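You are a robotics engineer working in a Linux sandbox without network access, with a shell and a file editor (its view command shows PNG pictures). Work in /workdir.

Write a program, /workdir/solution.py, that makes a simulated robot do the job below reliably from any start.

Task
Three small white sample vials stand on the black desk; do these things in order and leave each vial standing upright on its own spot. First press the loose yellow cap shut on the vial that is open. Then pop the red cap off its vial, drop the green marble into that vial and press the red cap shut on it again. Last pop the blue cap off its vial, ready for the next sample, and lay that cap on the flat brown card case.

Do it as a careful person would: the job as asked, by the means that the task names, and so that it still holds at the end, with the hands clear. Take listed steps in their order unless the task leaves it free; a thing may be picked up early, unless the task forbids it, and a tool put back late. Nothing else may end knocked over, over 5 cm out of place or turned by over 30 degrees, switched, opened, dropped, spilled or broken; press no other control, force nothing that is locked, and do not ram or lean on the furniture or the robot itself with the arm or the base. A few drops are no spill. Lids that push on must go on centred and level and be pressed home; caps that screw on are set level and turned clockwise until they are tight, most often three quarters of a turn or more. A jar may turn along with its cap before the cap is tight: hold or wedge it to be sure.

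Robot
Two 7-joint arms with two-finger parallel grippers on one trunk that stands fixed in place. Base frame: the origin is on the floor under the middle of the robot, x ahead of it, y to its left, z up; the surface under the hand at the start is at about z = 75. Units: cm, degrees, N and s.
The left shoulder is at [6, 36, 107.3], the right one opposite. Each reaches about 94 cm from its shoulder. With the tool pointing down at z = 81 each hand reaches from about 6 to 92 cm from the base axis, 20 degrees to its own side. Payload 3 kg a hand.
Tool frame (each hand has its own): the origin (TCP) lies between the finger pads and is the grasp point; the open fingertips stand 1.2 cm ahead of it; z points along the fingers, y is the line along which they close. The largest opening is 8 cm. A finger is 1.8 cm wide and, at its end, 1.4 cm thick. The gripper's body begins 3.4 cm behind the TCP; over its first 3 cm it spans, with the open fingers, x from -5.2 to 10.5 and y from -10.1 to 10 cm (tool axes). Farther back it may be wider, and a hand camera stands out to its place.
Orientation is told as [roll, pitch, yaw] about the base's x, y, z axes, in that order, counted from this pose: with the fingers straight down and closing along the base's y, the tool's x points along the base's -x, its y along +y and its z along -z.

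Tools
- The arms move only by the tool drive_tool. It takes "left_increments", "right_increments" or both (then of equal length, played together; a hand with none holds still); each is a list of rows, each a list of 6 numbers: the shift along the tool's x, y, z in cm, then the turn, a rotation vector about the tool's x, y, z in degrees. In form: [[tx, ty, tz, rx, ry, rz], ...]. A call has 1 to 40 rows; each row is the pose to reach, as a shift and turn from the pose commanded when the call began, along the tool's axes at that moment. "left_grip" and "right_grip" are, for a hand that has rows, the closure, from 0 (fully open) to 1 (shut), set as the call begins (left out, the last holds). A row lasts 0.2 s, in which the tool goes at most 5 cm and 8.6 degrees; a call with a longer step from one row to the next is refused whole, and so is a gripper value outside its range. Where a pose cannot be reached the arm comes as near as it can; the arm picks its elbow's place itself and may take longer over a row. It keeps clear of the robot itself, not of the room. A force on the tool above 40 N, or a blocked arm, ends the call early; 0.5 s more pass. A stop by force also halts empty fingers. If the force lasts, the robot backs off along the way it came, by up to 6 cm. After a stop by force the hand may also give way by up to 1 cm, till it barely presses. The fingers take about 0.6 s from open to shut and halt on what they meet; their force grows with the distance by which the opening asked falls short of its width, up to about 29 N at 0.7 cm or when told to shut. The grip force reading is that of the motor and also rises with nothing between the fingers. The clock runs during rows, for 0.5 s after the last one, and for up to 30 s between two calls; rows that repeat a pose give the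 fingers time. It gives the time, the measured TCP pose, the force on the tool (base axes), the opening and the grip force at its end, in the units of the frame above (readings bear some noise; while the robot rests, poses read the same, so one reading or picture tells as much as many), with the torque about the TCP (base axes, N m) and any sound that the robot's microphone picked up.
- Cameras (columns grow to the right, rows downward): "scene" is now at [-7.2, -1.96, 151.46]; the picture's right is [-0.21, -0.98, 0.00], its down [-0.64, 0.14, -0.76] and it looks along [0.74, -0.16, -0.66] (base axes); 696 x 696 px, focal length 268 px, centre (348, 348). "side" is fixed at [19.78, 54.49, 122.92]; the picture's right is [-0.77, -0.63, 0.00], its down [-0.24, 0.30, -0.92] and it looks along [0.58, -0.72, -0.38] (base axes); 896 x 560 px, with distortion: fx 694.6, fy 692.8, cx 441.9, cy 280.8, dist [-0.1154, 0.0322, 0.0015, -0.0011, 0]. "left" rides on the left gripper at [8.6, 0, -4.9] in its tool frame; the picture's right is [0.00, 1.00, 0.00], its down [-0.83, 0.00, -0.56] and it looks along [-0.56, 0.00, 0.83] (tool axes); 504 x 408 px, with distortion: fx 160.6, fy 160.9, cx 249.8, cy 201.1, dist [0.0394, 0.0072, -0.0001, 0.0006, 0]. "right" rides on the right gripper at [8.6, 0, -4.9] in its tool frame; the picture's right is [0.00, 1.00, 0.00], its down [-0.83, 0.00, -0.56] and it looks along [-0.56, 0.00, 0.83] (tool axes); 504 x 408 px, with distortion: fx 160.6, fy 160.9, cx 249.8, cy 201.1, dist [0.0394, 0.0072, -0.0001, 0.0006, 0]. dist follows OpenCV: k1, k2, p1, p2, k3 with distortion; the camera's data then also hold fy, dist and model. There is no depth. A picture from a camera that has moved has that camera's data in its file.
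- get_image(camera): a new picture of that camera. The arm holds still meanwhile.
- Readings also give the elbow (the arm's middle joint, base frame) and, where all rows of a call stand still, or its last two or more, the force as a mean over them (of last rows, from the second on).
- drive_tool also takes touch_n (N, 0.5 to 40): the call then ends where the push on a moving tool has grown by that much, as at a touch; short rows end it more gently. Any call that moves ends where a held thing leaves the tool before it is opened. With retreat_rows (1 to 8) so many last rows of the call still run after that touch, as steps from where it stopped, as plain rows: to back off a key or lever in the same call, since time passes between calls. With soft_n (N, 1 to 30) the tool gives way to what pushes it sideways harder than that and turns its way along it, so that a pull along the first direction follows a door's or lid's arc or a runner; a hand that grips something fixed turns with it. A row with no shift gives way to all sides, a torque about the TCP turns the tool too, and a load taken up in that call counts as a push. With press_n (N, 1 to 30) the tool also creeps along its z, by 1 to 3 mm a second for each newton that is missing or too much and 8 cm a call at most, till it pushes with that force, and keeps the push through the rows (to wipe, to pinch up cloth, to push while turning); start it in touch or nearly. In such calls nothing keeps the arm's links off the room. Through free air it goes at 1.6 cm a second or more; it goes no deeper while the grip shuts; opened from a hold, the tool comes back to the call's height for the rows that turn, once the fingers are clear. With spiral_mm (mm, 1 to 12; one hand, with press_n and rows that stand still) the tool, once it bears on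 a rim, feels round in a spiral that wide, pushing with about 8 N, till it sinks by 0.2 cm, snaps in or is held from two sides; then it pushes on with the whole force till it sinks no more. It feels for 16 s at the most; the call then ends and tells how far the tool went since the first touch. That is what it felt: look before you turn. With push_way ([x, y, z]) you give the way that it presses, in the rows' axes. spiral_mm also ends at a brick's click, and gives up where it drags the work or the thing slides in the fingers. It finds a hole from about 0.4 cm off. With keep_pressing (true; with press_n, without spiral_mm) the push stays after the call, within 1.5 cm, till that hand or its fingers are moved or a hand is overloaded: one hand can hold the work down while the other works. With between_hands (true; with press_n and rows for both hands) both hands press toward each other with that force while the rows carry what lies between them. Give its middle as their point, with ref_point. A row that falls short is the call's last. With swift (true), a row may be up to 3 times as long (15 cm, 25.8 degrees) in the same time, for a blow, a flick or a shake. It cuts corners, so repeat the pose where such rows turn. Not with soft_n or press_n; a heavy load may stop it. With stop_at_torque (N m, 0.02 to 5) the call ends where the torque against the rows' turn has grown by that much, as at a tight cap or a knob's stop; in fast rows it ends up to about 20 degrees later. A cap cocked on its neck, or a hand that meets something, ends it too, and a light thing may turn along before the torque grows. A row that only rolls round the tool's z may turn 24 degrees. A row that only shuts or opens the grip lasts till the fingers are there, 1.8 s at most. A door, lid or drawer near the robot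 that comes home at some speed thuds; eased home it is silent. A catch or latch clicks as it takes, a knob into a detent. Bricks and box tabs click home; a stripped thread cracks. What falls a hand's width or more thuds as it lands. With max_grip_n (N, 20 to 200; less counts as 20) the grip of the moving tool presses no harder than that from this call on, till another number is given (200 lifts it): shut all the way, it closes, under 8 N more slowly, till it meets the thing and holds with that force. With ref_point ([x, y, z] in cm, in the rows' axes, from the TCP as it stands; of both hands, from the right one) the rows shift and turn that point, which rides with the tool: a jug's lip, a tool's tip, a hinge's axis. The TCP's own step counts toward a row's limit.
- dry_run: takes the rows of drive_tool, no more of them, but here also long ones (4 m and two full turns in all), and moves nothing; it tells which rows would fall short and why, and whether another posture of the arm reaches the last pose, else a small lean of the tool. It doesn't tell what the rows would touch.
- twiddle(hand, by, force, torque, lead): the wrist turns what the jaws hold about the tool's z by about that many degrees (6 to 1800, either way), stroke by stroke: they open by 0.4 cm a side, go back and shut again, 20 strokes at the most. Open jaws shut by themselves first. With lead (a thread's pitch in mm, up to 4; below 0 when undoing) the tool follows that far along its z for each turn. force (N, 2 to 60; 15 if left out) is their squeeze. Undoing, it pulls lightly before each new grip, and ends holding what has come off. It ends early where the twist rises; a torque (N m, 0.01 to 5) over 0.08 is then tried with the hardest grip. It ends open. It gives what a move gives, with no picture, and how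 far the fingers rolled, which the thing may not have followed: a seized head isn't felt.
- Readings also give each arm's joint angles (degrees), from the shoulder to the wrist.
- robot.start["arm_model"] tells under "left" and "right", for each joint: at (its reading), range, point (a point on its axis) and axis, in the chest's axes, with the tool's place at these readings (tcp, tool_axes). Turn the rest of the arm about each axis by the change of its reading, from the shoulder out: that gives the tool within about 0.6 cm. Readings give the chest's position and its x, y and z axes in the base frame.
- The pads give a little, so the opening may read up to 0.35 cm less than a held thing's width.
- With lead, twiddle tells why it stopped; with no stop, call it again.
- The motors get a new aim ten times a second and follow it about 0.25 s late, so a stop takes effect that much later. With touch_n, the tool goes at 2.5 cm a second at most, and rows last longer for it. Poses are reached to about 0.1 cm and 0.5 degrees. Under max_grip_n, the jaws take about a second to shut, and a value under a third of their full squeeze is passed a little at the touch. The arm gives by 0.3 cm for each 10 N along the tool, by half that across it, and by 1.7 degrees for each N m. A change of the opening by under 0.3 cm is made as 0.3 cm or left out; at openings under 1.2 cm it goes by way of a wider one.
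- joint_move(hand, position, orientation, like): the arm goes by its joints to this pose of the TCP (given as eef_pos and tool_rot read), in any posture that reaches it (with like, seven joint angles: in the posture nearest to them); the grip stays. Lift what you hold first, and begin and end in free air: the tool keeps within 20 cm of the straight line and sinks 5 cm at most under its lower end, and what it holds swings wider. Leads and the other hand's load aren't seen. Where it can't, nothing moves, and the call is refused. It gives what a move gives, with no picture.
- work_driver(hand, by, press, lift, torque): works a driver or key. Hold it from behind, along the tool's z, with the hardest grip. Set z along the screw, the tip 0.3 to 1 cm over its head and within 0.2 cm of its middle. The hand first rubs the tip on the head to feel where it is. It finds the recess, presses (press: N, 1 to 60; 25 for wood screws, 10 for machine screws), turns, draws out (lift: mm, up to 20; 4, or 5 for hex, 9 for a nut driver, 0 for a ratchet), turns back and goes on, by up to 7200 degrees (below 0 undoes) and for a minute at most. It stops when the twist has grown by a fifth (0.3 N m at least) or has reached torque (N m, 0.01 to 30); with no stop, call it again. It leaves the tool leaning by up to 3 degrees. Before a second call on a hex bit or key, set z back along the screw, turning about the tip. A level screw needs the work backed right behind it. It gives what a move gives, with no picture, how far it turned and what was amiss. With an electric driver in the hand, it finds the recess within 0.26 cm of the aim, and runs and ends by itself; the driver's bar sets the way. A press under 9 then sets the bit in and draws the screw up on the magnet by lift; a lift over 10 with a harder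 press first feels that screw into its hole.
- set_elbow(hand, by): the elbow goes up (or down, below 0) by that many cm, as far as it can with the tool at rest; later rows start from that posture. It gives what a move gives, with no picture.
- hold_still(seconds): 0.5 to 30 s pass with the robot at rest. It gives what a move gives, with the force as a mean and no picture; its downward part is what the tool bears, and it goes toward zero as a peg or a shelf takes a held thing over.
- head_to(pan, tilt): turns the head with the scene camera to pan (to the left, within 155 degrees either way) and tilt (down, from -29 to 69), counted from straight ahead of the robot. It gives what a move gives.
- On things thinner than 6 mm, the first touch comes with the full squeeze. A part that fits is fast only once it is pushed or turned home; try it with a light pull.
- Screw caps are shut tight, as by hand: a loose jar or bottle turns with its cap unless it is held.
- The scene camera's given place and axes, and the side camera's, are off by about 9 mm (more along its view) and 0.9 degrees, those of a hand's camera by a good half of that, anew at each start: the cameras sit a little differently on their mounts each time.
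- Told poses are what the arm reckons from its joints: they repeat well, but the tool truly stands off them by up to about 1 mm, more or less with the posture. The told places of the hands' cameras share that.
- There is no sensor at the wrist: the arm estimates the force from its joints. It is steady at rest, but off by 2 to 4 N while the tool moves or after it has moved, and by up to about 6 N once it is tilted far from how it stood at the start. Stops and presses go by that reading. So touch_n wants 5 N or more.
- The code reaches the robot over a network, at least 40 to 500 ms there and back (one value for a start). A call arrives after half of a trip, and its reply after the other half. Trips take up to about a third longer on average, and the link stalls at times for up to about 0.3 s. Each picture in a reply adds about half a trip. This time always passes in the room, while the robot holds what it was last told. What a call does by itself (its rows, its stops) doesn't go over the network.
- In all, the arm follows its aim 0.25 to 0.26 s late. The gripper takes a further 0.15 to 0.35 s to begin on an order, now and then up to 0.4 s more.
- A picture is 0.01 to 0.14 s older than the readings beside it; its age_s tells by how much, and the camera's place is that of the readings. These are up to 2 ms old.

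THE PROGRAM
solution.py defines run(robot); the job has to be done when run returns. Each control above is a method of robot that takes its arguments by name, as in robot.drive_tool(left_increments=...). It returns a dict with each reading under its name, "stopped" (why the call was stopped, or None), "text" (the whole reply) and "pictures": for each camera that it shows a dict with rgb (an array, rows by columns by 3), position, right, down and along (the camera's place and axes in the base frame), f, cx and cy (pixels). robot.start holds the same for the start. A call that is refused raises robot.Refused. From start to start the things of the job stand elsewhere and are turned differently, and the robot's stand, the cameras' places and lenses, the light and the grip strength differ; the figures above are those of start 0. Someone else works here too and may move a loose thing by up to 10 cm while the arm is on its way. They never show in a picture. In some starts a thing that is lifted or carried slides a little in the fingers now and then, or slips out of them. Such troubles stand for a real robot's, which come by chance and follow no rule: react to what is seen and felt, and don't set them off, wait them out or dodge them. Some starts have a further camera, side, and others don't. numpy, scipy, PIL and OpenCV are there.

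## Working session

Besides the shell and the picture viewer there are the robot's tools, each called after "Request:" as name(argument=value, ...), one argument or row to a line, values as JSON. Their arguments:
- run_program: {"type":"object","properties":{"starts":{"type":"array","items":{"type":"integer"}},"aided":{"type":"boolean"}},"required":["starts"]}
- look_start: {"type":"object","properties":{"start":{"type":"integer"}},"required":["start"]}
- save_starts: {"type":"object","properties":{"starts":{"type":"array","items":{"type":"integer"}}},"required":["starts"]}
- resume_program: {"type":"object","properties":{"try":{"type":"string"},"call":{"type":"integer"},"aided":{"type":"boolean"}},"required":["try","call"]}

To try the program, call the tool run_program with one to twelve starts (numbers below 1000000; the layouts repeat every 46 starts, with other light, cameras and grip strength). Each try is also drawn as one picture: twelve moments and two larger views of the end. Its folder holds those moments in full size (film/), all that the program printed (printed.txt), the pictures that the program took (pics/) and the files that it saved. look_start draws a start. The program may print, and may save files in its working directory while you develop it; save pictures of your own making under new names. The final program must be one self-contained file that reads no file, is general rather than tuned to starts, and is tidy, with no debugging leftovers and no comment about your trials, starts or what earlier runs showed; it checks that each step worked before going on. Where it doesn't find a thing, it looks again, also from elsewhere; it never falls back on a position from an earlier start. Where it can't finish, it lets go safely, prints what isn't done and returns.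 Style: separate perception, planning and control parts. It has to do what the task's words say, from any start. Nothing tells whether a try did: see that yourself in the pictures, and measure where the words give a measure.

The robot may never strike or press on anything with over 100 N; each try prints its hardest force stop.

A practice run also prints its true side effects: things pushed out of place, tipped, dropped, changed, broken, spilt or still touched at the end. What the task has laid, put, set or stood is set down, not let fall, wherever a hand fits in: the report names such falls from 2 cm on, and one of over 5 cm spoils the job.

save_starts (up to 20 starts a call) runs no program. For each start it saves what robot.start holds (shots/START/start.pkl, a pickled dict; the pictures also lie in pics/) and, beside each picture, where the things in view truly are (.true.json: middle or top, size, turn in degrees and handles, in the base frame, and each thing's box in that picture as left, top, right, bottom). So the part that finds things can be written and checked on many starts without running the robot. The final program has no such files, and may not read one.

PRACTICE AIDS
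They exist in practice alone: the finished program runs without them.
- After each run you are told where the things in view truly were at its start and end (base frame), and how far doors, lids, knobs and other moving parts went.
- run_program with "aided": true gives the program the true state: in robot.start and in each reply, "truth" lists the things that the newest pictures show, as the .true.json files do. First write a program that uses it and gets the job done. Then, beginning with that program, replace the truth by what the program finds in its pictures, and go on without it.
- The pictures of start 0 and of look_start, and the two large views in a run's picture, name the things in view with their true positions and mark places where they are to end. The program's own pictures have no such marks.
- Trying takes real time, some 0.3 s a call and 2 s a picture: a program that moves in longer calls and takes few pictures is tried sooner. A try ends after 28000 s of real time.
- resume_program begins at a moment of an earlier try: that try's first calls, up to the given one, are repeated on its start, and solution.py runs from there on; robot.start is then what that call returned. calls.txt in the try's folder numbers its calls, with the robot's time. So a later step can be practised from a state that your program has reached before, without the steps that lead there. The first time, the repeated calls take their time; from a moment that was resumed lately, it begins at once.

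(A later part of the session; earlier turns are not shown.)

```bash
cd /workdir && ls && ls runs | tail -8 && wc -l src/*
```

```text
__pycache__
base.py
build.sh
cr.py
cr2.py
crop.py
dat.py
devx.py
e1.py
e10.py
e11.py
e12.py
e13.py
e14.py
e15.py
e2.py
e3.py
e4.py
e5.py
e6.py
e7.py
e8.py
e9.py
ed.py
endcheck.py
forces.py
geo.py
gi.py
lk.py
mktall.py
mock.py
mocks.sh
mon.py
mon2.py
mon3.py
mon4.py
mon5.py
mon6.py
moved.py
orth.py
ov.py
pics
pv.py
replay.py
runs
sheet.py
shots
sol_stub.py
solution.py
spots.py
spots2.py
src
src_bak1
src_bak2
src_bak3
src_bak4
src_bak5
src_bak6
srch.py
srch2.py
start0
t12.py
t13.py
t14.py
t15.py
t16.py
t_body.py
t_far.py
tab.py
tabedge.py
tm2.py
tmap.py
v
why.py
why2.py
why3.py
021_start37
021_start38
021_start39
023_start32
024_start0
024_start32
024_start35
024_start39
    54 src/faults.py
    41 src/p0_head.py
   218 src/p1_body.py
   176 src/p2_percept.py
   105 src/p2_scene.py
    59 src/p2_stub.py
   306 src/p2_vision.py
   482 src/p3_plan.py
   144 src/p4_control.py
   403 src/p5_task.py
    69 src/trace.py
  2057 total
```

```bash
cd /workdir && cat src/p0_head.py src/p1_body.py
```

```text
"""Sample vials: shut the yellow cap, put the marble under the red one, lay the blue one on the card case.

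The file has five parts: the robot's body (kinematics and shape), perception, planning, control
and the job itself. Units are cm, degrees and N; places are in the base frame unless said otherwise.
"""
import itertools
from collections import namedtuple
from contextlib import suppress

import cv2
import numpy as np
from scipy.ndimage import binary_dilation, label, map_coordinates
from scipy.optimize import least_squares
from scipy.spatial import ConvexHull
from scipy.spatial.distance import cdist
from scipy.spatial.transform import Rotation
from scipy.special import softmax

HANDS = ("left", "right")
COLOURS = ("yellow", "red", "blue")
UP = np.array([0.0, 0.0, 1.0])
LEVEL = np.array([1.0, 1.0, 0.0])

Shape = namedtuple("Shape", "radius height")
SHAPES = {"vial": Shape(1.2, 4.0), "cap": Shape(1.3, 0.9), "marble": Shape(0.8, 1.6)}
CARD_SIZE = np.array([6.5, 9.0, 1.2])
DESK_HEIGHT = 75.0
WORKING_REACH = 65.0    # how far ahead of the robot the search for the things begins


class Setback(Exception):
    """A step did not go as planned; it may work when tried afresh."""


def combinations(*values):
    """One array for each list of values; together they run through all combinations."""
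    return [grid.ravel() for grid in np.meshgrid(*values, indexing="ij")]


def shape_of(name):
    return SHAPES[name.split()[-1]]


# ======================================================================================
# The robot's body
# ======================================================================================

Pose = namedtuple("Pose", "position rotation")
Box = namedtuple("Box", "centre half axes")

TOOL_DOWN = np.diag([-1.0, 1.0, -1.0])
FULL_OPENING = 8.0
CAMERA_SEAT = np.array([8.6, 0.0, -4.9])    # in the tool frame
CAMERA_AXES = np.array([[0.0, -0.826, -0.563], [1.0, 0.0, 0.0], [0.0, -0.563, 0.826]])
SIGHT_LINE = np.array([-0.42, 0.0, 0.91])   # a direction in the tool frame that the camera sees well
CORNERS = np.array(list(itertools.product((-1, 1), repeat=3)))


def other(hand):
    return HANDS[1 - HANDS.index(hand)]


def turn(vector):
    """Rotation matrix of a rotation vector in degrees."""
    return Rotation.from_rotvec(vector, degrees=True).as_matrix()


def heading(azimuth):
    """Level unit vector(s) at an azimuth."""
    angle = np.radians(azimuth)
    return np.stack([np.cos(angle), np.sin(angle), np.zeros_like(angle)], axis=-1)


def attitude(facing, lean):
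    """Tool rotation(s) with the camera toward an azimuth. A positive lean brings the camera on top."""
    ahead, angle = heading(facing), np.radians(lean)[..., None]
    x, z = ahead * np.cos(angle) + UP * np.sin(angle), ahead * np.sin(angle) - UP * np.cos(angle)
    return np.stack([x, np.cross(z, x), z], axis=-1)


def ahead_of(rotation):
    """The level direction that the hand faces."""
    return np.cross(UP, rotation[..., 1])


def azimuth_of(vector):
    return np.degrees(np.arctan2(vector[..., 1], vector[..., 0]))


def lean_of(rotation):
    return np.degrees(np.arcsin(rotation[..., 2, 0]))


def shifted(pose, shift):
    return Pose(pose.position + shift, pose.rotation)


def spin_between(start, end):
    """The rotation vector, about the first pose's own axes, that turns it like the second."""
    return Rotation.from_matrix(start.rotation.T @ end.rotation).as_rotvec(degrees=True)


def between(start, end, step, twist):
    """Poses on the straight way from start (left out) to end, at most step cm and twist degrees apart."""
    shift, spin = end.position - start.position, spin_between(start, end)
    count = int(np.ceil(max(np.linalg.norm(shift) / step, np.linalg.norm(spin) / twist, 1)))
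    return [Pose(start.position + part * shift, start.rotation @ turn(part * spin))
            for part in np.arange(1, count + 1) / count]


def box(centre, half, pitch=0.0):
    return Box(np.array(centre, float), np.array(half, float), turn([0, pitch, 0]))


PALM = [
    box((0, 0, -4.3), (1.85, 10.1, 0.9)),
    box((0, 0, -6.1), (2.2, 10.1, 0.9)),
    box((0, 0, -8.0), (2.6, 10.1, 1.0)),
    box((0, 0, -10.1), (3.1, 10.1, 1.1)),
    box((-4.0, 0, -6.7), (1.2, 2.2, 1.9)),        # housing on the back of the hand
    box((9.5, 0, -7.2), (1.3, 1.4, 1.35), -34),   # camera
    box((5.4, 0, -8.7), (3.3, 0.6, 0.6), -22),    # camera stalk
    box((0, 0, -14.0), (4.4, 4.4, 3.0)),          # last link of the arm
    box((0, 0, -13.2), (3.0, 9.5, 2.2)),
]


def shanks(opening):
    return [box((0, side * (opening / 2 + 1.55), -2.1), (1.05, 1.05, 1.3)) for side in (-1, 1)]


def pads(opening):
    return [box((0, side * (opening / 2 + 0.7), 0.25), (0.88, 0.7, 0.9)) for side in (-1, 1)]


def hand_boxes(opening):
    """The shape of a hand in its tool frame."""
    return PALM + shanks(opening) + pads(opening)


def tip_drop(lean):
    """How far the fingertips' lowest point lies under the TCP when the hand leans."""
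    angle = np.radians(np.abs(lean))
    return 1.2 * np.cos(angle) + 0.9 * np.sin(angle) - 0.08 * np.sin(2 * angle)


def box_corners(boxes):
    return np.vstack([(CORNERS * part.half) @ part.axes.T + part.centre for part in boxes])


def box_edges(boxes, spacing=1.0):
    """Points along the edges of the boxes."""
    points = []
    for part in boxes:
        ticks = [np.linspace(-half, half, int(2 * half / spacing) + 2) for half in part.half]
        grid = np.stack(np.meshgrid(*ticks), axis=-1).reshape(-1, 3)
        on_edge = np.isclose(np.abs(grid), part.half).sum(axis=1) >= 2
        points.append(grid[on_edge] @ part.axes.T + part.centre)
    return np.vstack(points)


def box_distance(boxes, points):
    """Signed distance of each point from the nearest box."""
    nearest = np.full(points.shape[:-1], np.inf)
    for part in boxes:
        outside = np.abs((points - part.centre) @ part.axes) - part.half
        distance = np.linalg.norm(np.maximum(outside, 0), axis=-1) + np.minimum(outside.max(axis=-1), 0)
        nearest = np.minimum(nearest, distance)
    return nearest


class Arm:
    """Kinematics of one arm. All methods take a batch of postures or poses."""

    LINK_RADII = np.array([5.2, 5.3, 3.5, 4.5, 6.2, 6.2, 6.5, 4.8, 4.6, 4.8])
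    REACHING = np.array([0.0, 30.0, 0.0, 90.0, 0.0, 60.0, 0.0])
    LEVER = 20.0

    def __init__(self, start, hand):
        model, chest = start["arm_model"][hand], np.array(start["chest position"])
        self.zero = np.array(model["at"])
        self.low, self.high = np.array(model["range"]).T
        self.points = np.array(model["point"]) + chest
        self.axes = np.array(model["axis"])
        self.axes /= np.linalg.norm(self.axes, axis=1, keepdims=True)
        self.tool = Pose(np.array(model["tcp"]) + chest,
                         Rotation.from_matrix(np.array(model["tool_axes"]).T).as_matrix())
        self.shoulder = self.points[0]
        self.span = np.linalg.norm(np.diff(self.points[[0, 3, 4]], axis=0), axis=1).sum()
        self.inward = -np.sign(self.shoulder[1])

    def forward(self, joints):
        """The tool's poses, and a point and the direction of every joint axis."""
        rotation = np.tile(np.eye(3), (len(joints), 1, 1))
        offset = np.zeros((len(joints), 3))
        points, axes = [], []
        for point, axis, angle in zip(self.points, self.axes, np.radians(joints - self.zero).T):
            points.append(rotation @ point + offset)
            axes.append(rotation @ axis)
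            skew = np.cross(np.eye(3), axis)
            rotation = rotation @ (np.eye(3) + np.multiply.outer(np.sin(angle), skew)
                                   + np.multiply.outer(1 - np.cos(angle), skew @ skew))
            offset = points[-1] - rotation @ point
        tool = Pose(rotation @ self.tool.position + offset, rotation @ self.tool.rotation)
        return tool, np.stack(points, axis=1), np.stack(axes, axis=1)

    def pose(self, joints):
        """The tool's pose for a single posture."""
        tool = self.forward(joints[None])[0]
        return Pose(tool.position[0], tool.rotation[0])

    def refine(self, poses, joints, steps, free_roll=False):
        """Inverse kinematics from the given postures, keeping the elbow's swivel: joints and what they miss by."""
        low, high, swivel = self.low + 3, self.high - 3, joints[:, 2]
        if free_roll:
            low[6], high[6] = -np.inf, np.inf
        for step in range(steps + 1):
            tool, points, axes = self.forward(joints)
            twist = Rotation.from_matrix(poses.rotation @ tool.rotation.transpose(0, 2, 1)).as_rotvec()
            error = np.hstack([poses.position - tool.position, self.LEVER * twist])
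            miss = np.linalg.norm(error, axis=1)
            if step == steps:
                return joints, miss
            effect = np.concatenate([np.cross(axes, tool.position[:, None] - points), self.LEVER * axes], axis=2)
            drift = np.zeros_like(joints)
            if step < steps / 2:
                drift[:, 2] = 0.3 * np.radians(swivel - joints[:, 2])
            system = effect.transpose(0, 2, 1) @ effect + (0.1 + 2 * miss)[:, None, None] * np.eye(6)
            wanted = error - np.einsum("nji,nj->ni", effect, drift)
            change = np.degrees(drift + (effect @ np.linalg.solve(system, wanted[..., None]))[..., 0])
            change *= 20 / np.maximum(20, np.abs(change).max(axis=1, keepdims=True))
            joints = np.clip(joints + change, low, high)

    def solve(self, poses, swivel=0.0):
        """Natural postures for the poses, with the elbow up or swivelled aside, and what they miss by."""
        joints = np.tile(self.REACHING, (len(poses.position), 1))
        joints[:, 2] = swivel
        joints = self.refine(poses, joints, 24, free_roll=True)[0]
        joints[:, 2] = swivel
        middle = (self.low[6] + self.high[6]) / 2
        joints[:, 6] = (joints[:, 6] - middle + 180) % 360 - 180 + middle
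        return self.refine(poses, joints, 24)

    def links(self, joints):
        """Centres of the balls (LINK_RADII) that cover the forearm and the wrist."""
        tool, points, axes = self.forward(joints)
        elbow, wrist, fingers = points[:, 3], points[:, 4], tool.rotation[:, :, 2]
        forearm = axes[:, 4] * np.sign(np.sum(axes[:, 4] * (wrist - elbow), axis=1, keepdims=True))
        side = axes[:, 5] * self.inward
        knuckle = tool.position + fingers * np.sum((wrist - tool.position) * fingers, axis=1, keepdims=True)
        return np.stack([wrist, wrist + 8 * side, wrist - 9 * forearm + 9 * side, wrist - 16 * forearm + 5 * side,
                         wrist - 22 * forearm, wrist - 30 * forearm, elbow,
                         knuckle, knuckle - 4 * fingers, (wrist + knuckle) / 2], axis=1)

    def strain(self, joints):
        """Cost of each posture from its nearness to the arm's full stretch and to the ends of its joints' ranges."""
        stretch = self.span - np.linalg.norm(self.forward(joints)[1][:, 4] - self.shoulder, axis=1)
        play = np.minimum(joints - self.low, self.high - joints).min(axis=1)
        return 6 * np.exp(-stretch / 0.6) + 4 * np.exp(-play / 6)
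```

```bash
cd /workdir && cat src/p3_plan.py
```

```text
# ======================================================================================
# Planning
# ======================================================================================

Stance = namedtuple("Stance", "hand pose joints")

FINGER_ROOM = 2.0     # by how much the open fingers are wider than what they take
TIP_GAP = 0.12        # between the fingertips and what a thing stands on
HOVER = 6.5           # height over a grip from which the hand comes down
DESCENT = (HOVER, 2.0, 0.0)    # the heights over a grip from which the hand looks at the thing
LIFT = 2.5            # height over its seat at which a load is carried off and brought in
PEEK = 3.5            # how far a load stands back from its goal so that the camera sees both
PARTING = 1.5         # how far a popped cap is raised while the other hand is still at its vial
BACK_OFF = 5.0        # distance from which the hand that holds a vial slides in


def opening_for(name):
    return 2 * shape_of(name).radius + FINGER_ROOM


def level_lean(lean, axis):
    """The lean at which a thing lies level that was gripped at this lean, lying flat or (with an axis) on its edge."""
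    return lean if axis is None else lean - 90 * np.sign(lean - 10)


def same_axis(first, second):
    """Whether two findings of a thing both have it flat, or both on its edge and turned alike."""
    return first is second or None not in (first, second) and abs((first - second + 90) % 180 - 90) < 15


def pinch(foot, facing, lean, outreach=0.0):
    """Poses that take a thing with the lowest part of the pads, just over the point that it stands on."""
    angle = np.radians(np.abs(lean))
    reach = 0.7 * np.sign(lean) * np.maximum(1.2 * np.sin(angle) - 0.9 * np.cos(angle), 0) + outreach
    rise = tip_drop(lean) + TIP_GAP
    return Pose(foot - heading(facing) * reach[:, None] + UP * rise[:, None], attitude(facing, lean))


def resting_pose(load, foot, rotation):
    """The tool pose(s) at which the load, or else the fingers, just touch down with the load over the foot point."""
    shape, lean, offset = shape_of(load.name), lean_of(rotation), rotation @ load.centre
    tilt = np.radians(np.abs(lean - load.lean)) * (load.name != "marble")
    rise = np.maximum(shape.height / 2 * np.cos(tilt) + shape.radius * np.sin(tilt) - offset[..., 2], tip_drop(lean))
    return Pose(foot - offset * LEVEL + np.multiply.outer(rise, UP), rotation)


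def load_box(load):
    shape = shape_of(load.name)
    return box(load.centre, np.maximum(0.8 * shape.radius, UP * shape.height / 2), -load.lean)


def delivery_detours(rotation):
    """Shifts from where a load touches down: to right above it, and to where it stands back from there."""
    return [UP * LIFT, UP * LIFT - PEEK * ahead_of(rotation)]


def carrying_path(load, start, end, facings, cruise, upright):
    """Poses that lift the load's underside to a height, take it across and lower it, and how far each has turned.

    The hand turns from the one facing to the other while it crosses; it may come upright for that.
    """
    first, last = (pose.position + pose.rotation @ load.centre for pose in (start, end))
    leans, cruise = [lean_of(pose.rotation) for pose in (start, end)], cruise + shape_of(load.name).height / 2
    crossing = max(np.linalg.norm((last - first) * LEVEL) / 0.8, np.ptp(facings) / 2.5, np.ptp(leans) / 2.5, 1)
    knots = np.cumsum([0, abs(cruise - first[2]) + 0.01, crossing + 30 * upright, abs(cruise - last[2]) + 0.01])
    steps = np.linspace(0, knots[-1], int(knots[-1]) + 2)[1:]
    part = np.interp(steps, knots, [0, 0, 1, 1])
    centres = first + np.outer(part, last - first)
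    centres[:, 2] = np.interp(steps, knots, [first[2], cruise, cruise, last[2]])
    turned, lean = part, np.interp(part, [0, 1], leans)
    if upright:
        turned = np.interp(part, [0.15, 0.85], [0, 1])
        lean = np.interp(part, [0, 0.3, 0.7, 1], [leans[0], 0, 0, leans[1]])
    rotations = attitude(np.interp(turned, [0, 1], facings), lean)
    return Pose(centres - rotations @ load.centre, rotations), turned


def balls(centres, radius, comfort):
    """Obstacles as rows of centre, radius and the gap that is comfortable."""
    return np.column_stack([centres, np.broadcast_to(radius, len(centres)), np.full(len(centres), comfort)])


def cylinder_balls(centre, shape):
    core = min(shape.radius, shape.height / 2)
    axis = centre + np.outer(np.linspace(-1, 1, 4) * (shape.height / 2 - core), UP)
    rim = centre + UP * (shape.height / 2 - 0.2) + heading(np.arange(0, 360, 45)) * (shape.radius - 0.2)
    return np.vstack([balls(axis, core, 2.0), balls(rim, 0.3, 2.0)])


def card_points(centre, yaw, inset, spacing):
    """A grid of points over the card case, at the height of the given centre."""
    ticks = [np.linspace(-half, half, 2 * int(np.ceil(half / spacing)) + 1) for half in CARD_SIZE[:2] / 2 - inset]
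    across, lengthwise = combinations(*ticks)
    return centre + np.outer(across, heading(yaw)) + np.outer(lengthwise, heading(yaw + 90))


def card_balls(centre, yaw):
    return balls(card_points(centre, yaw, CARD_SIZE[2] / 2, 0.8), CARD_SIZE[2] / 2, 1.2)


def outside(hull, points):
    """How far the points lie outside a hull on the floor plan."""
    return (points[..., :2] @ hull.equations[:, :2].T + hull.equations[:, 2]).max(axis=-1)


def unease(gap, comfort):
    """Cost of passing something at a gap: nothing from the comfortable gap on, endless at a touch."""
    return np.where(gap > 0.2, 2 * np.maximum(comfort / np.maximum(gap, 0.2) - 1, 0) ** 2, np.inf)


def exactly_level(tilt):
    """Cost of the tilt of a cap that is to go on a vial."""
    return np.where(tilt == 0, 0.0, np.inf)


def about_level(tilt):
    """Cost of the tilt of a thing that is to lie flat once it is let go."""
    return np.where(np.abs(tilt) < 32, (tilt / 16) ** 2, np.inf)


def on_edge(tilt):
    """Cost of the tilt of a cap that is to stand on its edge."""
    return np.where(np.abs(np.abs(tilt) - 90) < 12, ((np.abs(tilt) - 90) / 4) ** 2, np.inf)


class Planner:
    """Chooses hands, attitudes and routes that keep clear of the desk, the things and the other arm."""

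    SWINGS = np.concatenate([np.arange(-12.0, 13.0, 3.0), np.arange(18.0, 343.0, 12.0)])
    GRIP_LEANS = np.array([-33.0, -24.0, -12.0, 0.0, 12.0, 24.0, 33.0, 39.0, 42.0, 44.0, 46.0, 48.5, 51.0])
    HOLD_LEANS = np.array([52.0, 58.0])
    PULL_LEANS = np.array([58.0, 64.0, 70.0])
    HOLD_OFFSET = (0.6, 2.7)    # the TCP stands this far behind a held vial's axis and over the desk
    HOLD_OUT = 7.5              # the height of a vial's foot over the desk when it is held out to the other hand
    FETCH_COST = 40.0           # what speaks against taking a vial from its spot
    EASY_REACH = 86.0           # on the floor plan, from the shoulder
    SWIVELS = (0.0, -30.0, 30.0)
    CRUISE_HEIGHTS = (2.5, 4.5, 6.5, 8.0, 10.0, 13.0)
    TURNING_COST = 0.025        # for each degree that a joint turns while the hand carries something
    PALM_CORNERS = box_corners(PALM)

    def __init__(self, arms, scene, postures):
        self.arms, self.scene, self.postures = arms, scene, postures
        self.shunned = []    # tool poses at which something went wrong

    # ---- what is in the way ----

    def obstacles(self, *ignored):
        """The things on the desk but the ignored ones."""
        parts = [balls(self.scene.tall, self.scene.TALL_RADIUS, 3.5)]
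        for name, centre in self.scene.places.items():
            if name not in ignored:
                parts.append(card_balls(centre, self.scene.yaws[name]) if name == "card"
                             else cylinder_balls(centre, shape_of(name)))
        return np.vstack(parts)

    def arm_balls(self, hand):
        arm, joints = self.arms[hand], self.postures[hand]
        pose = arm.pose(joints)
        shell = box_edges(hand_boxes(4.0), 2.5) @ pose.rotation.T + pose.position
        return np.vstack([balls(shell, 0.5, 2.0), balls(arm.links(joints[None])[0], arm.LINK_RADII, 2.0)])

    def palm_corners(self, poses):
        return self.PALM_CORNERS @ poses.rotation.transpose(0, 2, 1) + poses.position[:, None]

    def outline(self, hand, joints):
        """Points that span the floor plan of the palm, then of the wrist, then of the rest of the arm."""
        arm = self.arms[hand]
        rims = arm.links(joints)[:, :, None] + arm.LINK_RADII[:, None, None] * heading(np.arange(0, 360, 45))
        return (self.palm_corners(arm.forward(joints)[0]),
                rims[:, :2].reshape(len(joints), -1, 3), rims[:, 2:].reshape(len(joints), -1, 3))

    def known_ground(self, *more):
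        """The floor plan between the shoulders and the things that were seen; furniture may stand beyond it."""
        shoulders = [arm.shoulder for arm in self.arms.values()]
        return ConvexHull(np.vstack([shoulders, self.scene.ground(), self.scene.tall, *more])[:, :2])

    def risk(self, hand, joints, poses, boxes, obstacles, caution=1.0):
        """Cost of each posture from its nearness to the obstacles, to the furniture and to the desk."""
        arm = self.arms[hand]
        links = arm.links(joints)
        centres, radii, comfort = obstacles[:, :3], obstacles[:, 3], obstacles[:, 4] * caution
        gaps = np.min([cdist(links[:, k], centres) - radius for k, radius in enumerate(arm.LINK_RADII)], axis=0)
        near = np.nonzero(cdist(poses.position, centres) < 20 + radii + comfort)
        local = np.einsum("nji,nj->ni", poses.rotation[near[0]], centres[near[1]] - poses.position[near[0]])
        gaps[near] = np.minimum(gaps[near], box_distance(boxes, local))
        palm = self.palm_corners(poses)
        room = np.hstack([box_distance(self.scene.furniture, palm),
                          box_distance(self.scene.furniture, links) - arm.LINK_RADII])
        return (unease(gaps - radii, comfort).max(axis=1, initial=0) + unease(room.min(axis=1), 2.5 * caution)
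                + unease(palm[..., 2].min(axis=1) - self.scene.floor, 0.9 * caution)
                + unease((links[..., 2] - arm.LINK_RADII).min(axis=1) - self.scene.floor, 1.2 * caution))

    def rate(self, hand, poses, detours, boxes, obstacles):
        """Cost and best posture for each pose; the worst of the pose and its shifts by the detours counts."""
        costs, joints = zip(*[self.rate_swivel(hand, poses, swivel, detours, boxes, obstacles)
                              for swivel in self.SWIVELS])
        costs = np.array(costs) + np.abs(self.SWIVELS)[:, None] / 20
        best = costs.argmin(axis=0), np.arange(costs.shape[1])
        costs, joints = costs[best], np.array(joints)[best]
        for pose in self.shunned:
            near = np.linalg.norm((poses.position - pose.position) * LEVEL, axis=1) < BACK_OFF + 1
            costs += 3 * (near & (np.sum(poses.rotation * pose.rotation, axis=(1, 2)) > 2.85))
        return costs, joints

    def rate_swivel(self, hand, poses, swivel, detours, boxes, obstacles):
        arm, ground = self.arms[hand], self.known_ground()
        joints, miss = arm.solve(poses, swivel)
        costs = np.where(miss < 0.3, 0.0, np.inf)
        for detour in [0.0] + detours:
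            usable = np.isfinite(costs)
            if not usable.any():
                break
            moved = Pose((poses.position + detour)[usable], poses.rotation[usable])
            posture, miss = arm.refine(moved, joints[usable], 8)
            strain = np.where(miss < 0.1, arm.strain(posture), np.inf)
            exposure = sum(0.4 * np.maximum(outside(ground, part).max(axis=1) - 4, 0)
                           for part in self.outline(hand, posture)[:2])
            costs[usable] = np.maximum(costs[usable],
                                       strain + exposure + self.risk(hand, posture, moved, boxes, obstacles))
        return costs, joints

    def blindness(self, poses, name):
        """Cost of each grip from the things that would hide the named one from the camera as the hand comes down."""
        target, things = self.scene.places[name], self.obstacles(name, "card")
        eyes = poses.position + poses.rotation @ CAMERA_SEAT + np.multiply.outer(DESCENT, UP)[:, None]
        lines = eyes + np.multiply.outer(np.linspace(0, 0.8, 9), target - eyes)
        things = things[np.linalg.norm(things[:, :3] - target, axis=1) < 15]
        gaps = (cdist(lines.reshape(-1, 3), things[:, :3]) - things[:, 3]).min(axis=1, initial=np.inf)
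        return 4 * (gaps.reshape(-1, len(poses.position)).min(axis=0) < shape_of(name).radius)

    def turning(self, starts, ends):
        """Cost of carrying something from each of some postures to each of some others."""
        return self.TURNING_COST * cdist(starts, ends, "chebyshev")

    def bearing(self, hand, point):
        """The azimuth of a point from the hand's shoulder."""
        return azimuth_of(point - self.arms[hand].shoulder)

    def distance(self, hand, points):
        """How far the points lie from the hand's shoulder on the floor plan."""
        return np.linalg.norm((points - self.arms[hand].shoulder) * LEVEL, axis=-1)

    def nearer_hand(self, point):
        return min(HANDS, key=lambda hand: self.distance(hand, point))

    @staticmethod
    def stance(hand, poses, joints, index):
        return Stance(hand, Pose(poses.position[index], poses.rotation[index]), joints[index])

    @staticmethod
    def cheapest(options, purpose):
        """The plan of the cheapest of the options, which are (cost, plan)."""
        cost, plan = min(options, key=lambda option: option[0])
        if not np.isfinite(cost):
            raise Setback(f"no way to {purpose}")
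        return plan

    # ---- grips ----

    def rate_contact(self, hand, poses, detours, name, foot):
        """Cost and posture for each pose at which the fingers stand open round a thing that rests on the foot point."""
        return self.rate(hand, poses, detours, hand_boxes(opening_for(name)),
                         self.obstacles(name, *self.scene.bearers(foot)))

    def rate_delivery(self, hand, poses, name, feet):
        """Cost and posture for each pose at which a load touches down; it should stay over the desk on its way in."""
        detours = delivery_detours(poses.rotation)
        costs, joints = self.rate_contact(hand, poses, detours, name, feet[0])
        return costs + 0.4 * np.maximum(outside(self.scene.surface(), feet + detours[-1]), 0), joints

    def pick(self, name, goals, tilt_cost):
        """The grip from which the same hand can bring a thing, suitably tilted, to one of the goals (best first)."""
        foot, axis = self.scene.places[name] - UP * self.scene.rise(name), self.scene.yaws.get(name)
        outreaches = [0.0, 0.3, 0.55] if name == "marble" else [0.0]
        put_swing, put_lean = combinations(self.SWINGS, self.GRIP_LEANS)
        options = []
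        for hand in HANDS:
            facings = self.bearing(hand, foot) + self.SWINGS if axis is None else [axis, axis + 180]
            facing, lean, outreach = combinations(facings, self.GRIP_LEANS, outreaches)
            grips = pinch(foot, facing, lean, outreach)
            costs, joints = self.rate_contact(hand, grips, [UP * HOVER], name, foot)
            comes_up = heading(facing) * (level_lean(lean, axis) - lean)[:, None]
            costs[comes_up @ self.scene.tops.get(name, UP) < 0] = np.inf
            tilting, onward = tilt_cost(level_lean(lean, axis)[:, None] - put_lean), np.inf
            for rank, goal in enumerate(goals):
                puts = pinch(goal, self.bearing(hand, goal) + put_swing, put_lean)
                put_costs, put_joints = self.rate_delivery(hand, puts, name, goal[None])
                ways = put_costs + tilting + self.turning(joints, put_joints)
                onward = np.minimum(onward, ways.min(axis=1) + 3 * min(rank, 1))
            costs += onward + self.blindness(grips, name) + ((lean - 38) / 35) ** 2 + (outreach / 0.25) ** 2
            options.append((costs.min(), self.stance(hand, grips, joints, costs.argmin())))
        return self.cheapest(options, f"take the {name} to its place")

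    def put(self, hand, load, goals, penalties, tilt_cost):
        """The stance that brings a load down, suitably tilted, on one of the goals (foot points), and that goal."""
        leans = np.append(load.lean, self.GRIP_LEANS[np.abs(self.GRIP_LEANS - load.lean) > 3])
        leans = leans[np.isfinite(tilt_cost(leans - load.lean))]
        if not len(leans):
            raise Setback(f"the {load.name} is not held at a suitable angle")
        index, swing, lean = combinations(np.arange(len(goals)), self.SWINGS, leans)
        poses = resting_pose(load, goals[index], attitude(self.bearing(hand, goals[index]) + swing, lean))
        costs, joints = self.rate_delivery(hand, poses, load.name, goals[index])
        costs += penalties[index] + tilt_cost(lean - load.lean) + self.turning([self.postures[hand]], joints)[0]
        best = costs.argmin()
        return self.cheapest([(costs[best], (self.stance(hand, poses, joints, best), goals[index[best]]))],
                             f"put the {load.name} down")

    def pop(self, colour):
        """Stances of the hand that holds a vial and of the one that pulls its cap, facing each other, and a third.

        That is the grip by which the holder fetches the vial, or None if both hands can get to where it stands.
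        """
        vial, cap = f"{colour} vial", f"{colour} cap"
        mouth, obstacles, boxes = self.scene.top(vial), self.obstacles(vial, cap), hand_boxes(opening_for(cap))
        holds, pulls, crowding = self.pop_poses(mouth)
        retreat = -BACK_OFF * ahead_of(holds.rotation)

        def option(holder, shift, errand=None):
            held, pulled = shifted(holds, shift), shifted(pulls, shift)
            hold_costs, hold_joints = self.rate(holder, held, [retreat / 2, retreat, retreat + UP * HOVER],
                                                boxes, obstacles)
            pull_costs, pull_joints = self.rate(other(holder), pulled, [UP * HOVER], boxes, obstacles)
            if errand:
                grip_costs, grip_joints, put = errand
                leans = lean_of(holds.rotation).round()
                fetching = grip_costs + exactly_level(leans[:, None] - leans) + self.turning(hold_joints, grip_joints)
                hold_costs += self.FETCH_COST + fetching.min(axis=1)
                pull_costs += (about_level(lean_of(pulls.rotation) - lean_of(put.pose.rotation))
                               + 2 * self.turning(pull_joints, [put.joints])[:, 0])
            costs = hold_costs[:, None] + pull_costs + crowding
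            i, j = np.unravel_index(costs.argmin(), costs.shape)
            return costs[i, j], (self.stance(holder, held, hold_joints, i),
                                 self.stance(other(holder), pulled, pull_joints, j),
                                 errand and self.stance(holder, holds, grip_joints, fetching[i].argmin()))

        options = [option(holder, 0.0) for holder in HANDS]
        if min(cost for cost, _ in options) > self.FETCH_COST:
            holder, (spots, penalties) = self.nearer_hand(mouth), self.desk_spots(mouth, HANDS)
            load = Load(cap, (self.scene.places[cap] - pulls.position[0]) @ pulls.rotation[0], self.PULL_LEANS[0])
            with suppress(Setback):
                put = self.put(other(holder), load, *self.free_spots(mouth, HANDS), about_level)[0]
                errand = *self.rate(holder, holds, [UP * HOVER], boxes, obstacles), put
                options += [option(holder, (spot - mouth) * LEVEL + UP * self.HOLD_OUT, errand)
                            for spot in spots[np.argsort(penalties)[:6]]]
        return self.cheapest(options, f"get both hands to the {vial}")

    def pop_poses(self, mouth):
        """Poses that hold a vial, poses that pull its cap, and for each pair the cost of the hands' nearness."""
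        hold_facing, hold_lean = combinations(np.arange(-180.0, 180.0, 5.0), self.HOLD_LEANS)
        pull_facing, pull_lean = combinations(np.arange(-180.0, 180.0, 5.0), self.PULL_LEANS)
        back, height = self.HOLD_OFFSET
        holds = Pose(mouth - back * heading(hold_facing) + (height - SHAPES["vial"].height) * UP,
                     attitude(hold_facing, hold_lean))
        pulls = pinch(mouth, pull_facing, pull_lean)
        skew = np.abs((pull_facing - hold_facing[:, None]) % 360 - 180)
        crowding, gaps = np.full(skew.shape, np.inf), {}
        for i, j in zip(*np.nonzero(skew <= 40)):
            key = (hold_lean[i], pull_lean[j], skew[i, j])
            if key not in gaps:
                gaps[key] = self.hand_gap(Pose(holds.position[i], holds.rotation[i]),
                                          Pose(pulls.position[j], pulls.rotation[j]))
            crowding[i, j] = unease(gaps[key], 2.0)
        return holds, pulls, crowding

    @staticmethod
    def hand_gap(hold, pull):
        """The least gap between the two hands, pads left out, before and after a cap has come off."""
        boxes = PALM + shanks(opening_for("cap"))
        shell = box_edges(boxes)
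        return min(box_distance(boxes, (shell @ a.rotation.T + a.position - b.position) @ b.rotation).min()
                   for raised in (pull, shifted(pull, UP * PARTING)) for a, b in ((hold, raised), (raised, hold)))

    # ---- places to put a thing ----

    def desk_spots(self, near, hands):
        """Foot points round a place, and what speaks against each: the way, the desk's edge and the hands' reach."""
        east, north = combinations(*[np.arange(-24.0, 24.1, 2.0)] * 2)
        spots = np.column_stack([near[0] + east, near[1] + north, np.full(len(east), self.scene.desk)])
        stretch = sum(np.maximum(self.distance(hand, spots) - self.EASY_REACH, 0) for hand in hands)
        return spots, np.hypot(east, north) / 6 + unease(1.0 - outside(self.scene.surface(), spots), 1.5) + stretch

    def free_spots(self, near, hands):
        """The best foot points on the desk that are clear of all things, and what speaks against each."""
        others, (spots, penalties) = self.obstacles(), self.desk_spots(near, hands)
        room = (cdist(spots[:, :2], others[:, :2]) - others[:, 3]).min(axis=1)
        penalties += unease(room - 2.0, 2.5)
        keep = np.argsort(penalties)[:24]
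        return spots[keep], penalties[keep]

    def card_spots(self):
        """Foot points on the card case at which a cap lies on it, and what speaks against each."""
        top = self.scene.places["card"] + UP * CARD_SIZE[2] / 2
        spots = np.vstack([card_points(top, self.scene.yaws["card"], SHAPES["cap"].radius + margin, spacing)
                           for margin, spacing in ((0.4, 1.6), (0.0, 4.0))])
        return spots, np.linalg.norm(spots - top, axis=1) ** 2 / 3

    # ---- free motion ----

    def nearby(self, stance, shift):
        """The stance shifted, in the same kind of posture."""
        pose = shifted(stance.pose, shift)
        joints = self.arms[stance.hand].refine(Pose(pose.position[None], pose.rotation[None]), stance.joints[None], 12)
        return Stance(stance.hand, pose, joints[0][0])

    def parking(self, hand):
        """A stance high up before the shoulder, on the hand's own side of the work."""
        arm = self.arms[hand]
        inward = min(arm.inward * self.bearing(hand, self.scene.middle()) - 20, 7.5)
        position = arm.shoulder + 38 * heading(arm.inward * inward) + 2 * UP
        joints = arm.solve(Pose(position[None], TOOL_DOWN[None]))[0][0]
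        joints[6] = np.clip(self.postures[hand][6], arm.low[6] + 10, arm.high[6] - 10)
        return Stance(hand, arm.pose(joints), joints)

    def viewpoint(self, hand, target, swing, lean, height):
        """A stance from which the hand's camera sees the target. It faces about swing degrees off the arm's line."""
        offsets, backs = combinations(np.arange(-45.0, 46.0, 15.0), np.arange(0.0, 21.0, 4.0))
        bearing = self.bearing(hand, target)
        rotations = attitude(bearing + swing + offsets, np.full(len(offsets), lean))
        sight = rotations @ SIGHT_LINE
        eyes = target + sight * (height / sight[:, 2:]) - np.outer(backs, heading(bearing))
        poses = Pose(eyes - rotations @ CAMERA_SEAT, rotations)
        costs, joints = self.rate(hand, poses, [], *self.surroundings(hand, FULL_OPENING))
        costs += (offsets / 30) ** 2 + (backs / 8) ** 2
        return self.cheapest([(costs.min(), self.stance(hand, poses, joints, costs.argmin()))], "look at the desk")

    def surroundings(self, hand, opening):
        """The shape of a hand with its load, and all that it must keep off on its way."""
        load = self.scene.loads[hand]
        boxes = hand_boxes(opening) + ([load_box(load)] if load else [])
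        return boxes, np.vstack([self.obstacles(), self.arm_balls(other(hand))])

    def ferry(self, start, goal, opening):
        """Closely spaced stances that carry the load straight to a stance, as low as is safe, or else None."""
        hand, arm, here = goal.hand, self.arms[goal.hand], self.postures[goal.hand]
        swept = arm.forward(np.linspace(here, goal.joints, 30))[0].rotation
        swept[[0, -1]] = start.rotation, goal.pose.rotation
        facings = np.unwrap(azimuth_of(ahead_of(swept)), period=360)[[0, -1]]
        most_strain = arm.strain(np.array([here, goal.joints])).max() + 2.5
        boxes, obstacles = self.surroundings(hand, opening)
        load, options = self.scene.loads[hand], []
        may_come_upright = np.ptp(facings) > 90 and not self.scene.carries_vial(hand)
        for height, upright in itertools.product(self.CRUISE_HEIGHTS, {False, may_come_upright}):
            path, turned = carrying_path(load, start, goal.pose, facings, self.scene.desk + height, upright)
            joints, miss = arm.refine(path, here + np.outer(turned, goal.joints - here), 16)
            smooth = miss.max() < 0.1 and np.abs(np.diff(np.vstack([here, joints]), axis=0)).max() < 12
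            strain = arm.strain(joints)
            cost = np.sum(self.risk(hand, joints, path, boxes, obstacles) + strain
                          + 0.1 * (path.position[:, 2] - self.scene.desk))
            if smooth and strain.max() < most_strain and np.isfinite(cost):
                options.append((cost, [self.stance(hand, path, joints, index) for index in range(len(joints))]))
        return self.cheapest(options, "carry it") if options else None

    def route(self, goal, opening):
        """Postures to pass on the way to a stance, with the joints turning evenly from one to the next.

        The arm keeps off the obstacles, and within the floor plan that its two end postures span.
        """
        hand, arm, here = goal.hand, self.arms[goal.hand], self.postures[goal.hand]
        boxes, obstacles = self.surroundings(hand, opening)
        ground = self.known_ground(*np.concatenate(self.outline(hand, np.array([here, goal.joints])), axis=1))

        def leg_cost(start, end):
            count = int(np.ceil(np.abs(end - start).max() / 3))
            if count == 0:
                return 0.0
            joints = start + np.outer(np.arange(0.5, count) / count, end - start)
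            beyond = np.maximum(outside(ground, np.concatenate(self.outline(hand, joints), axis=1)).max(axis=1), 0)
            risk = self.risk(hand, joints, arm.forward(joints)[0], boxes, obstacles, caution=1.6)
            return np.sum(0.3 + risk + 2 * beyond ** 2)

        def lifts(stance):
            homeward = -heading(self.bearing(hand, stance.pose.position))
            raised = [self.nearby(stance, UP * up + homeward * back).joints
                      for up, back in ((4, 0), (4, 7), (10, 4), (18, 8), (20, 18), (28, 12))]
            return [(joints, leg_cost(stance.joints, joints)) for joints in [stance.joints] + raised]

        pairs = itertools.product(lifts(Stance(hand, arm.pose(here), here)), lifts(goal))
        return self.cheapest([(first + leg_cost(leave, arrive) + last, [leave, arrive, goal.joints])
                              for (leave, first), (arrive, last) in pairs], f"move the {hand} hand")
```

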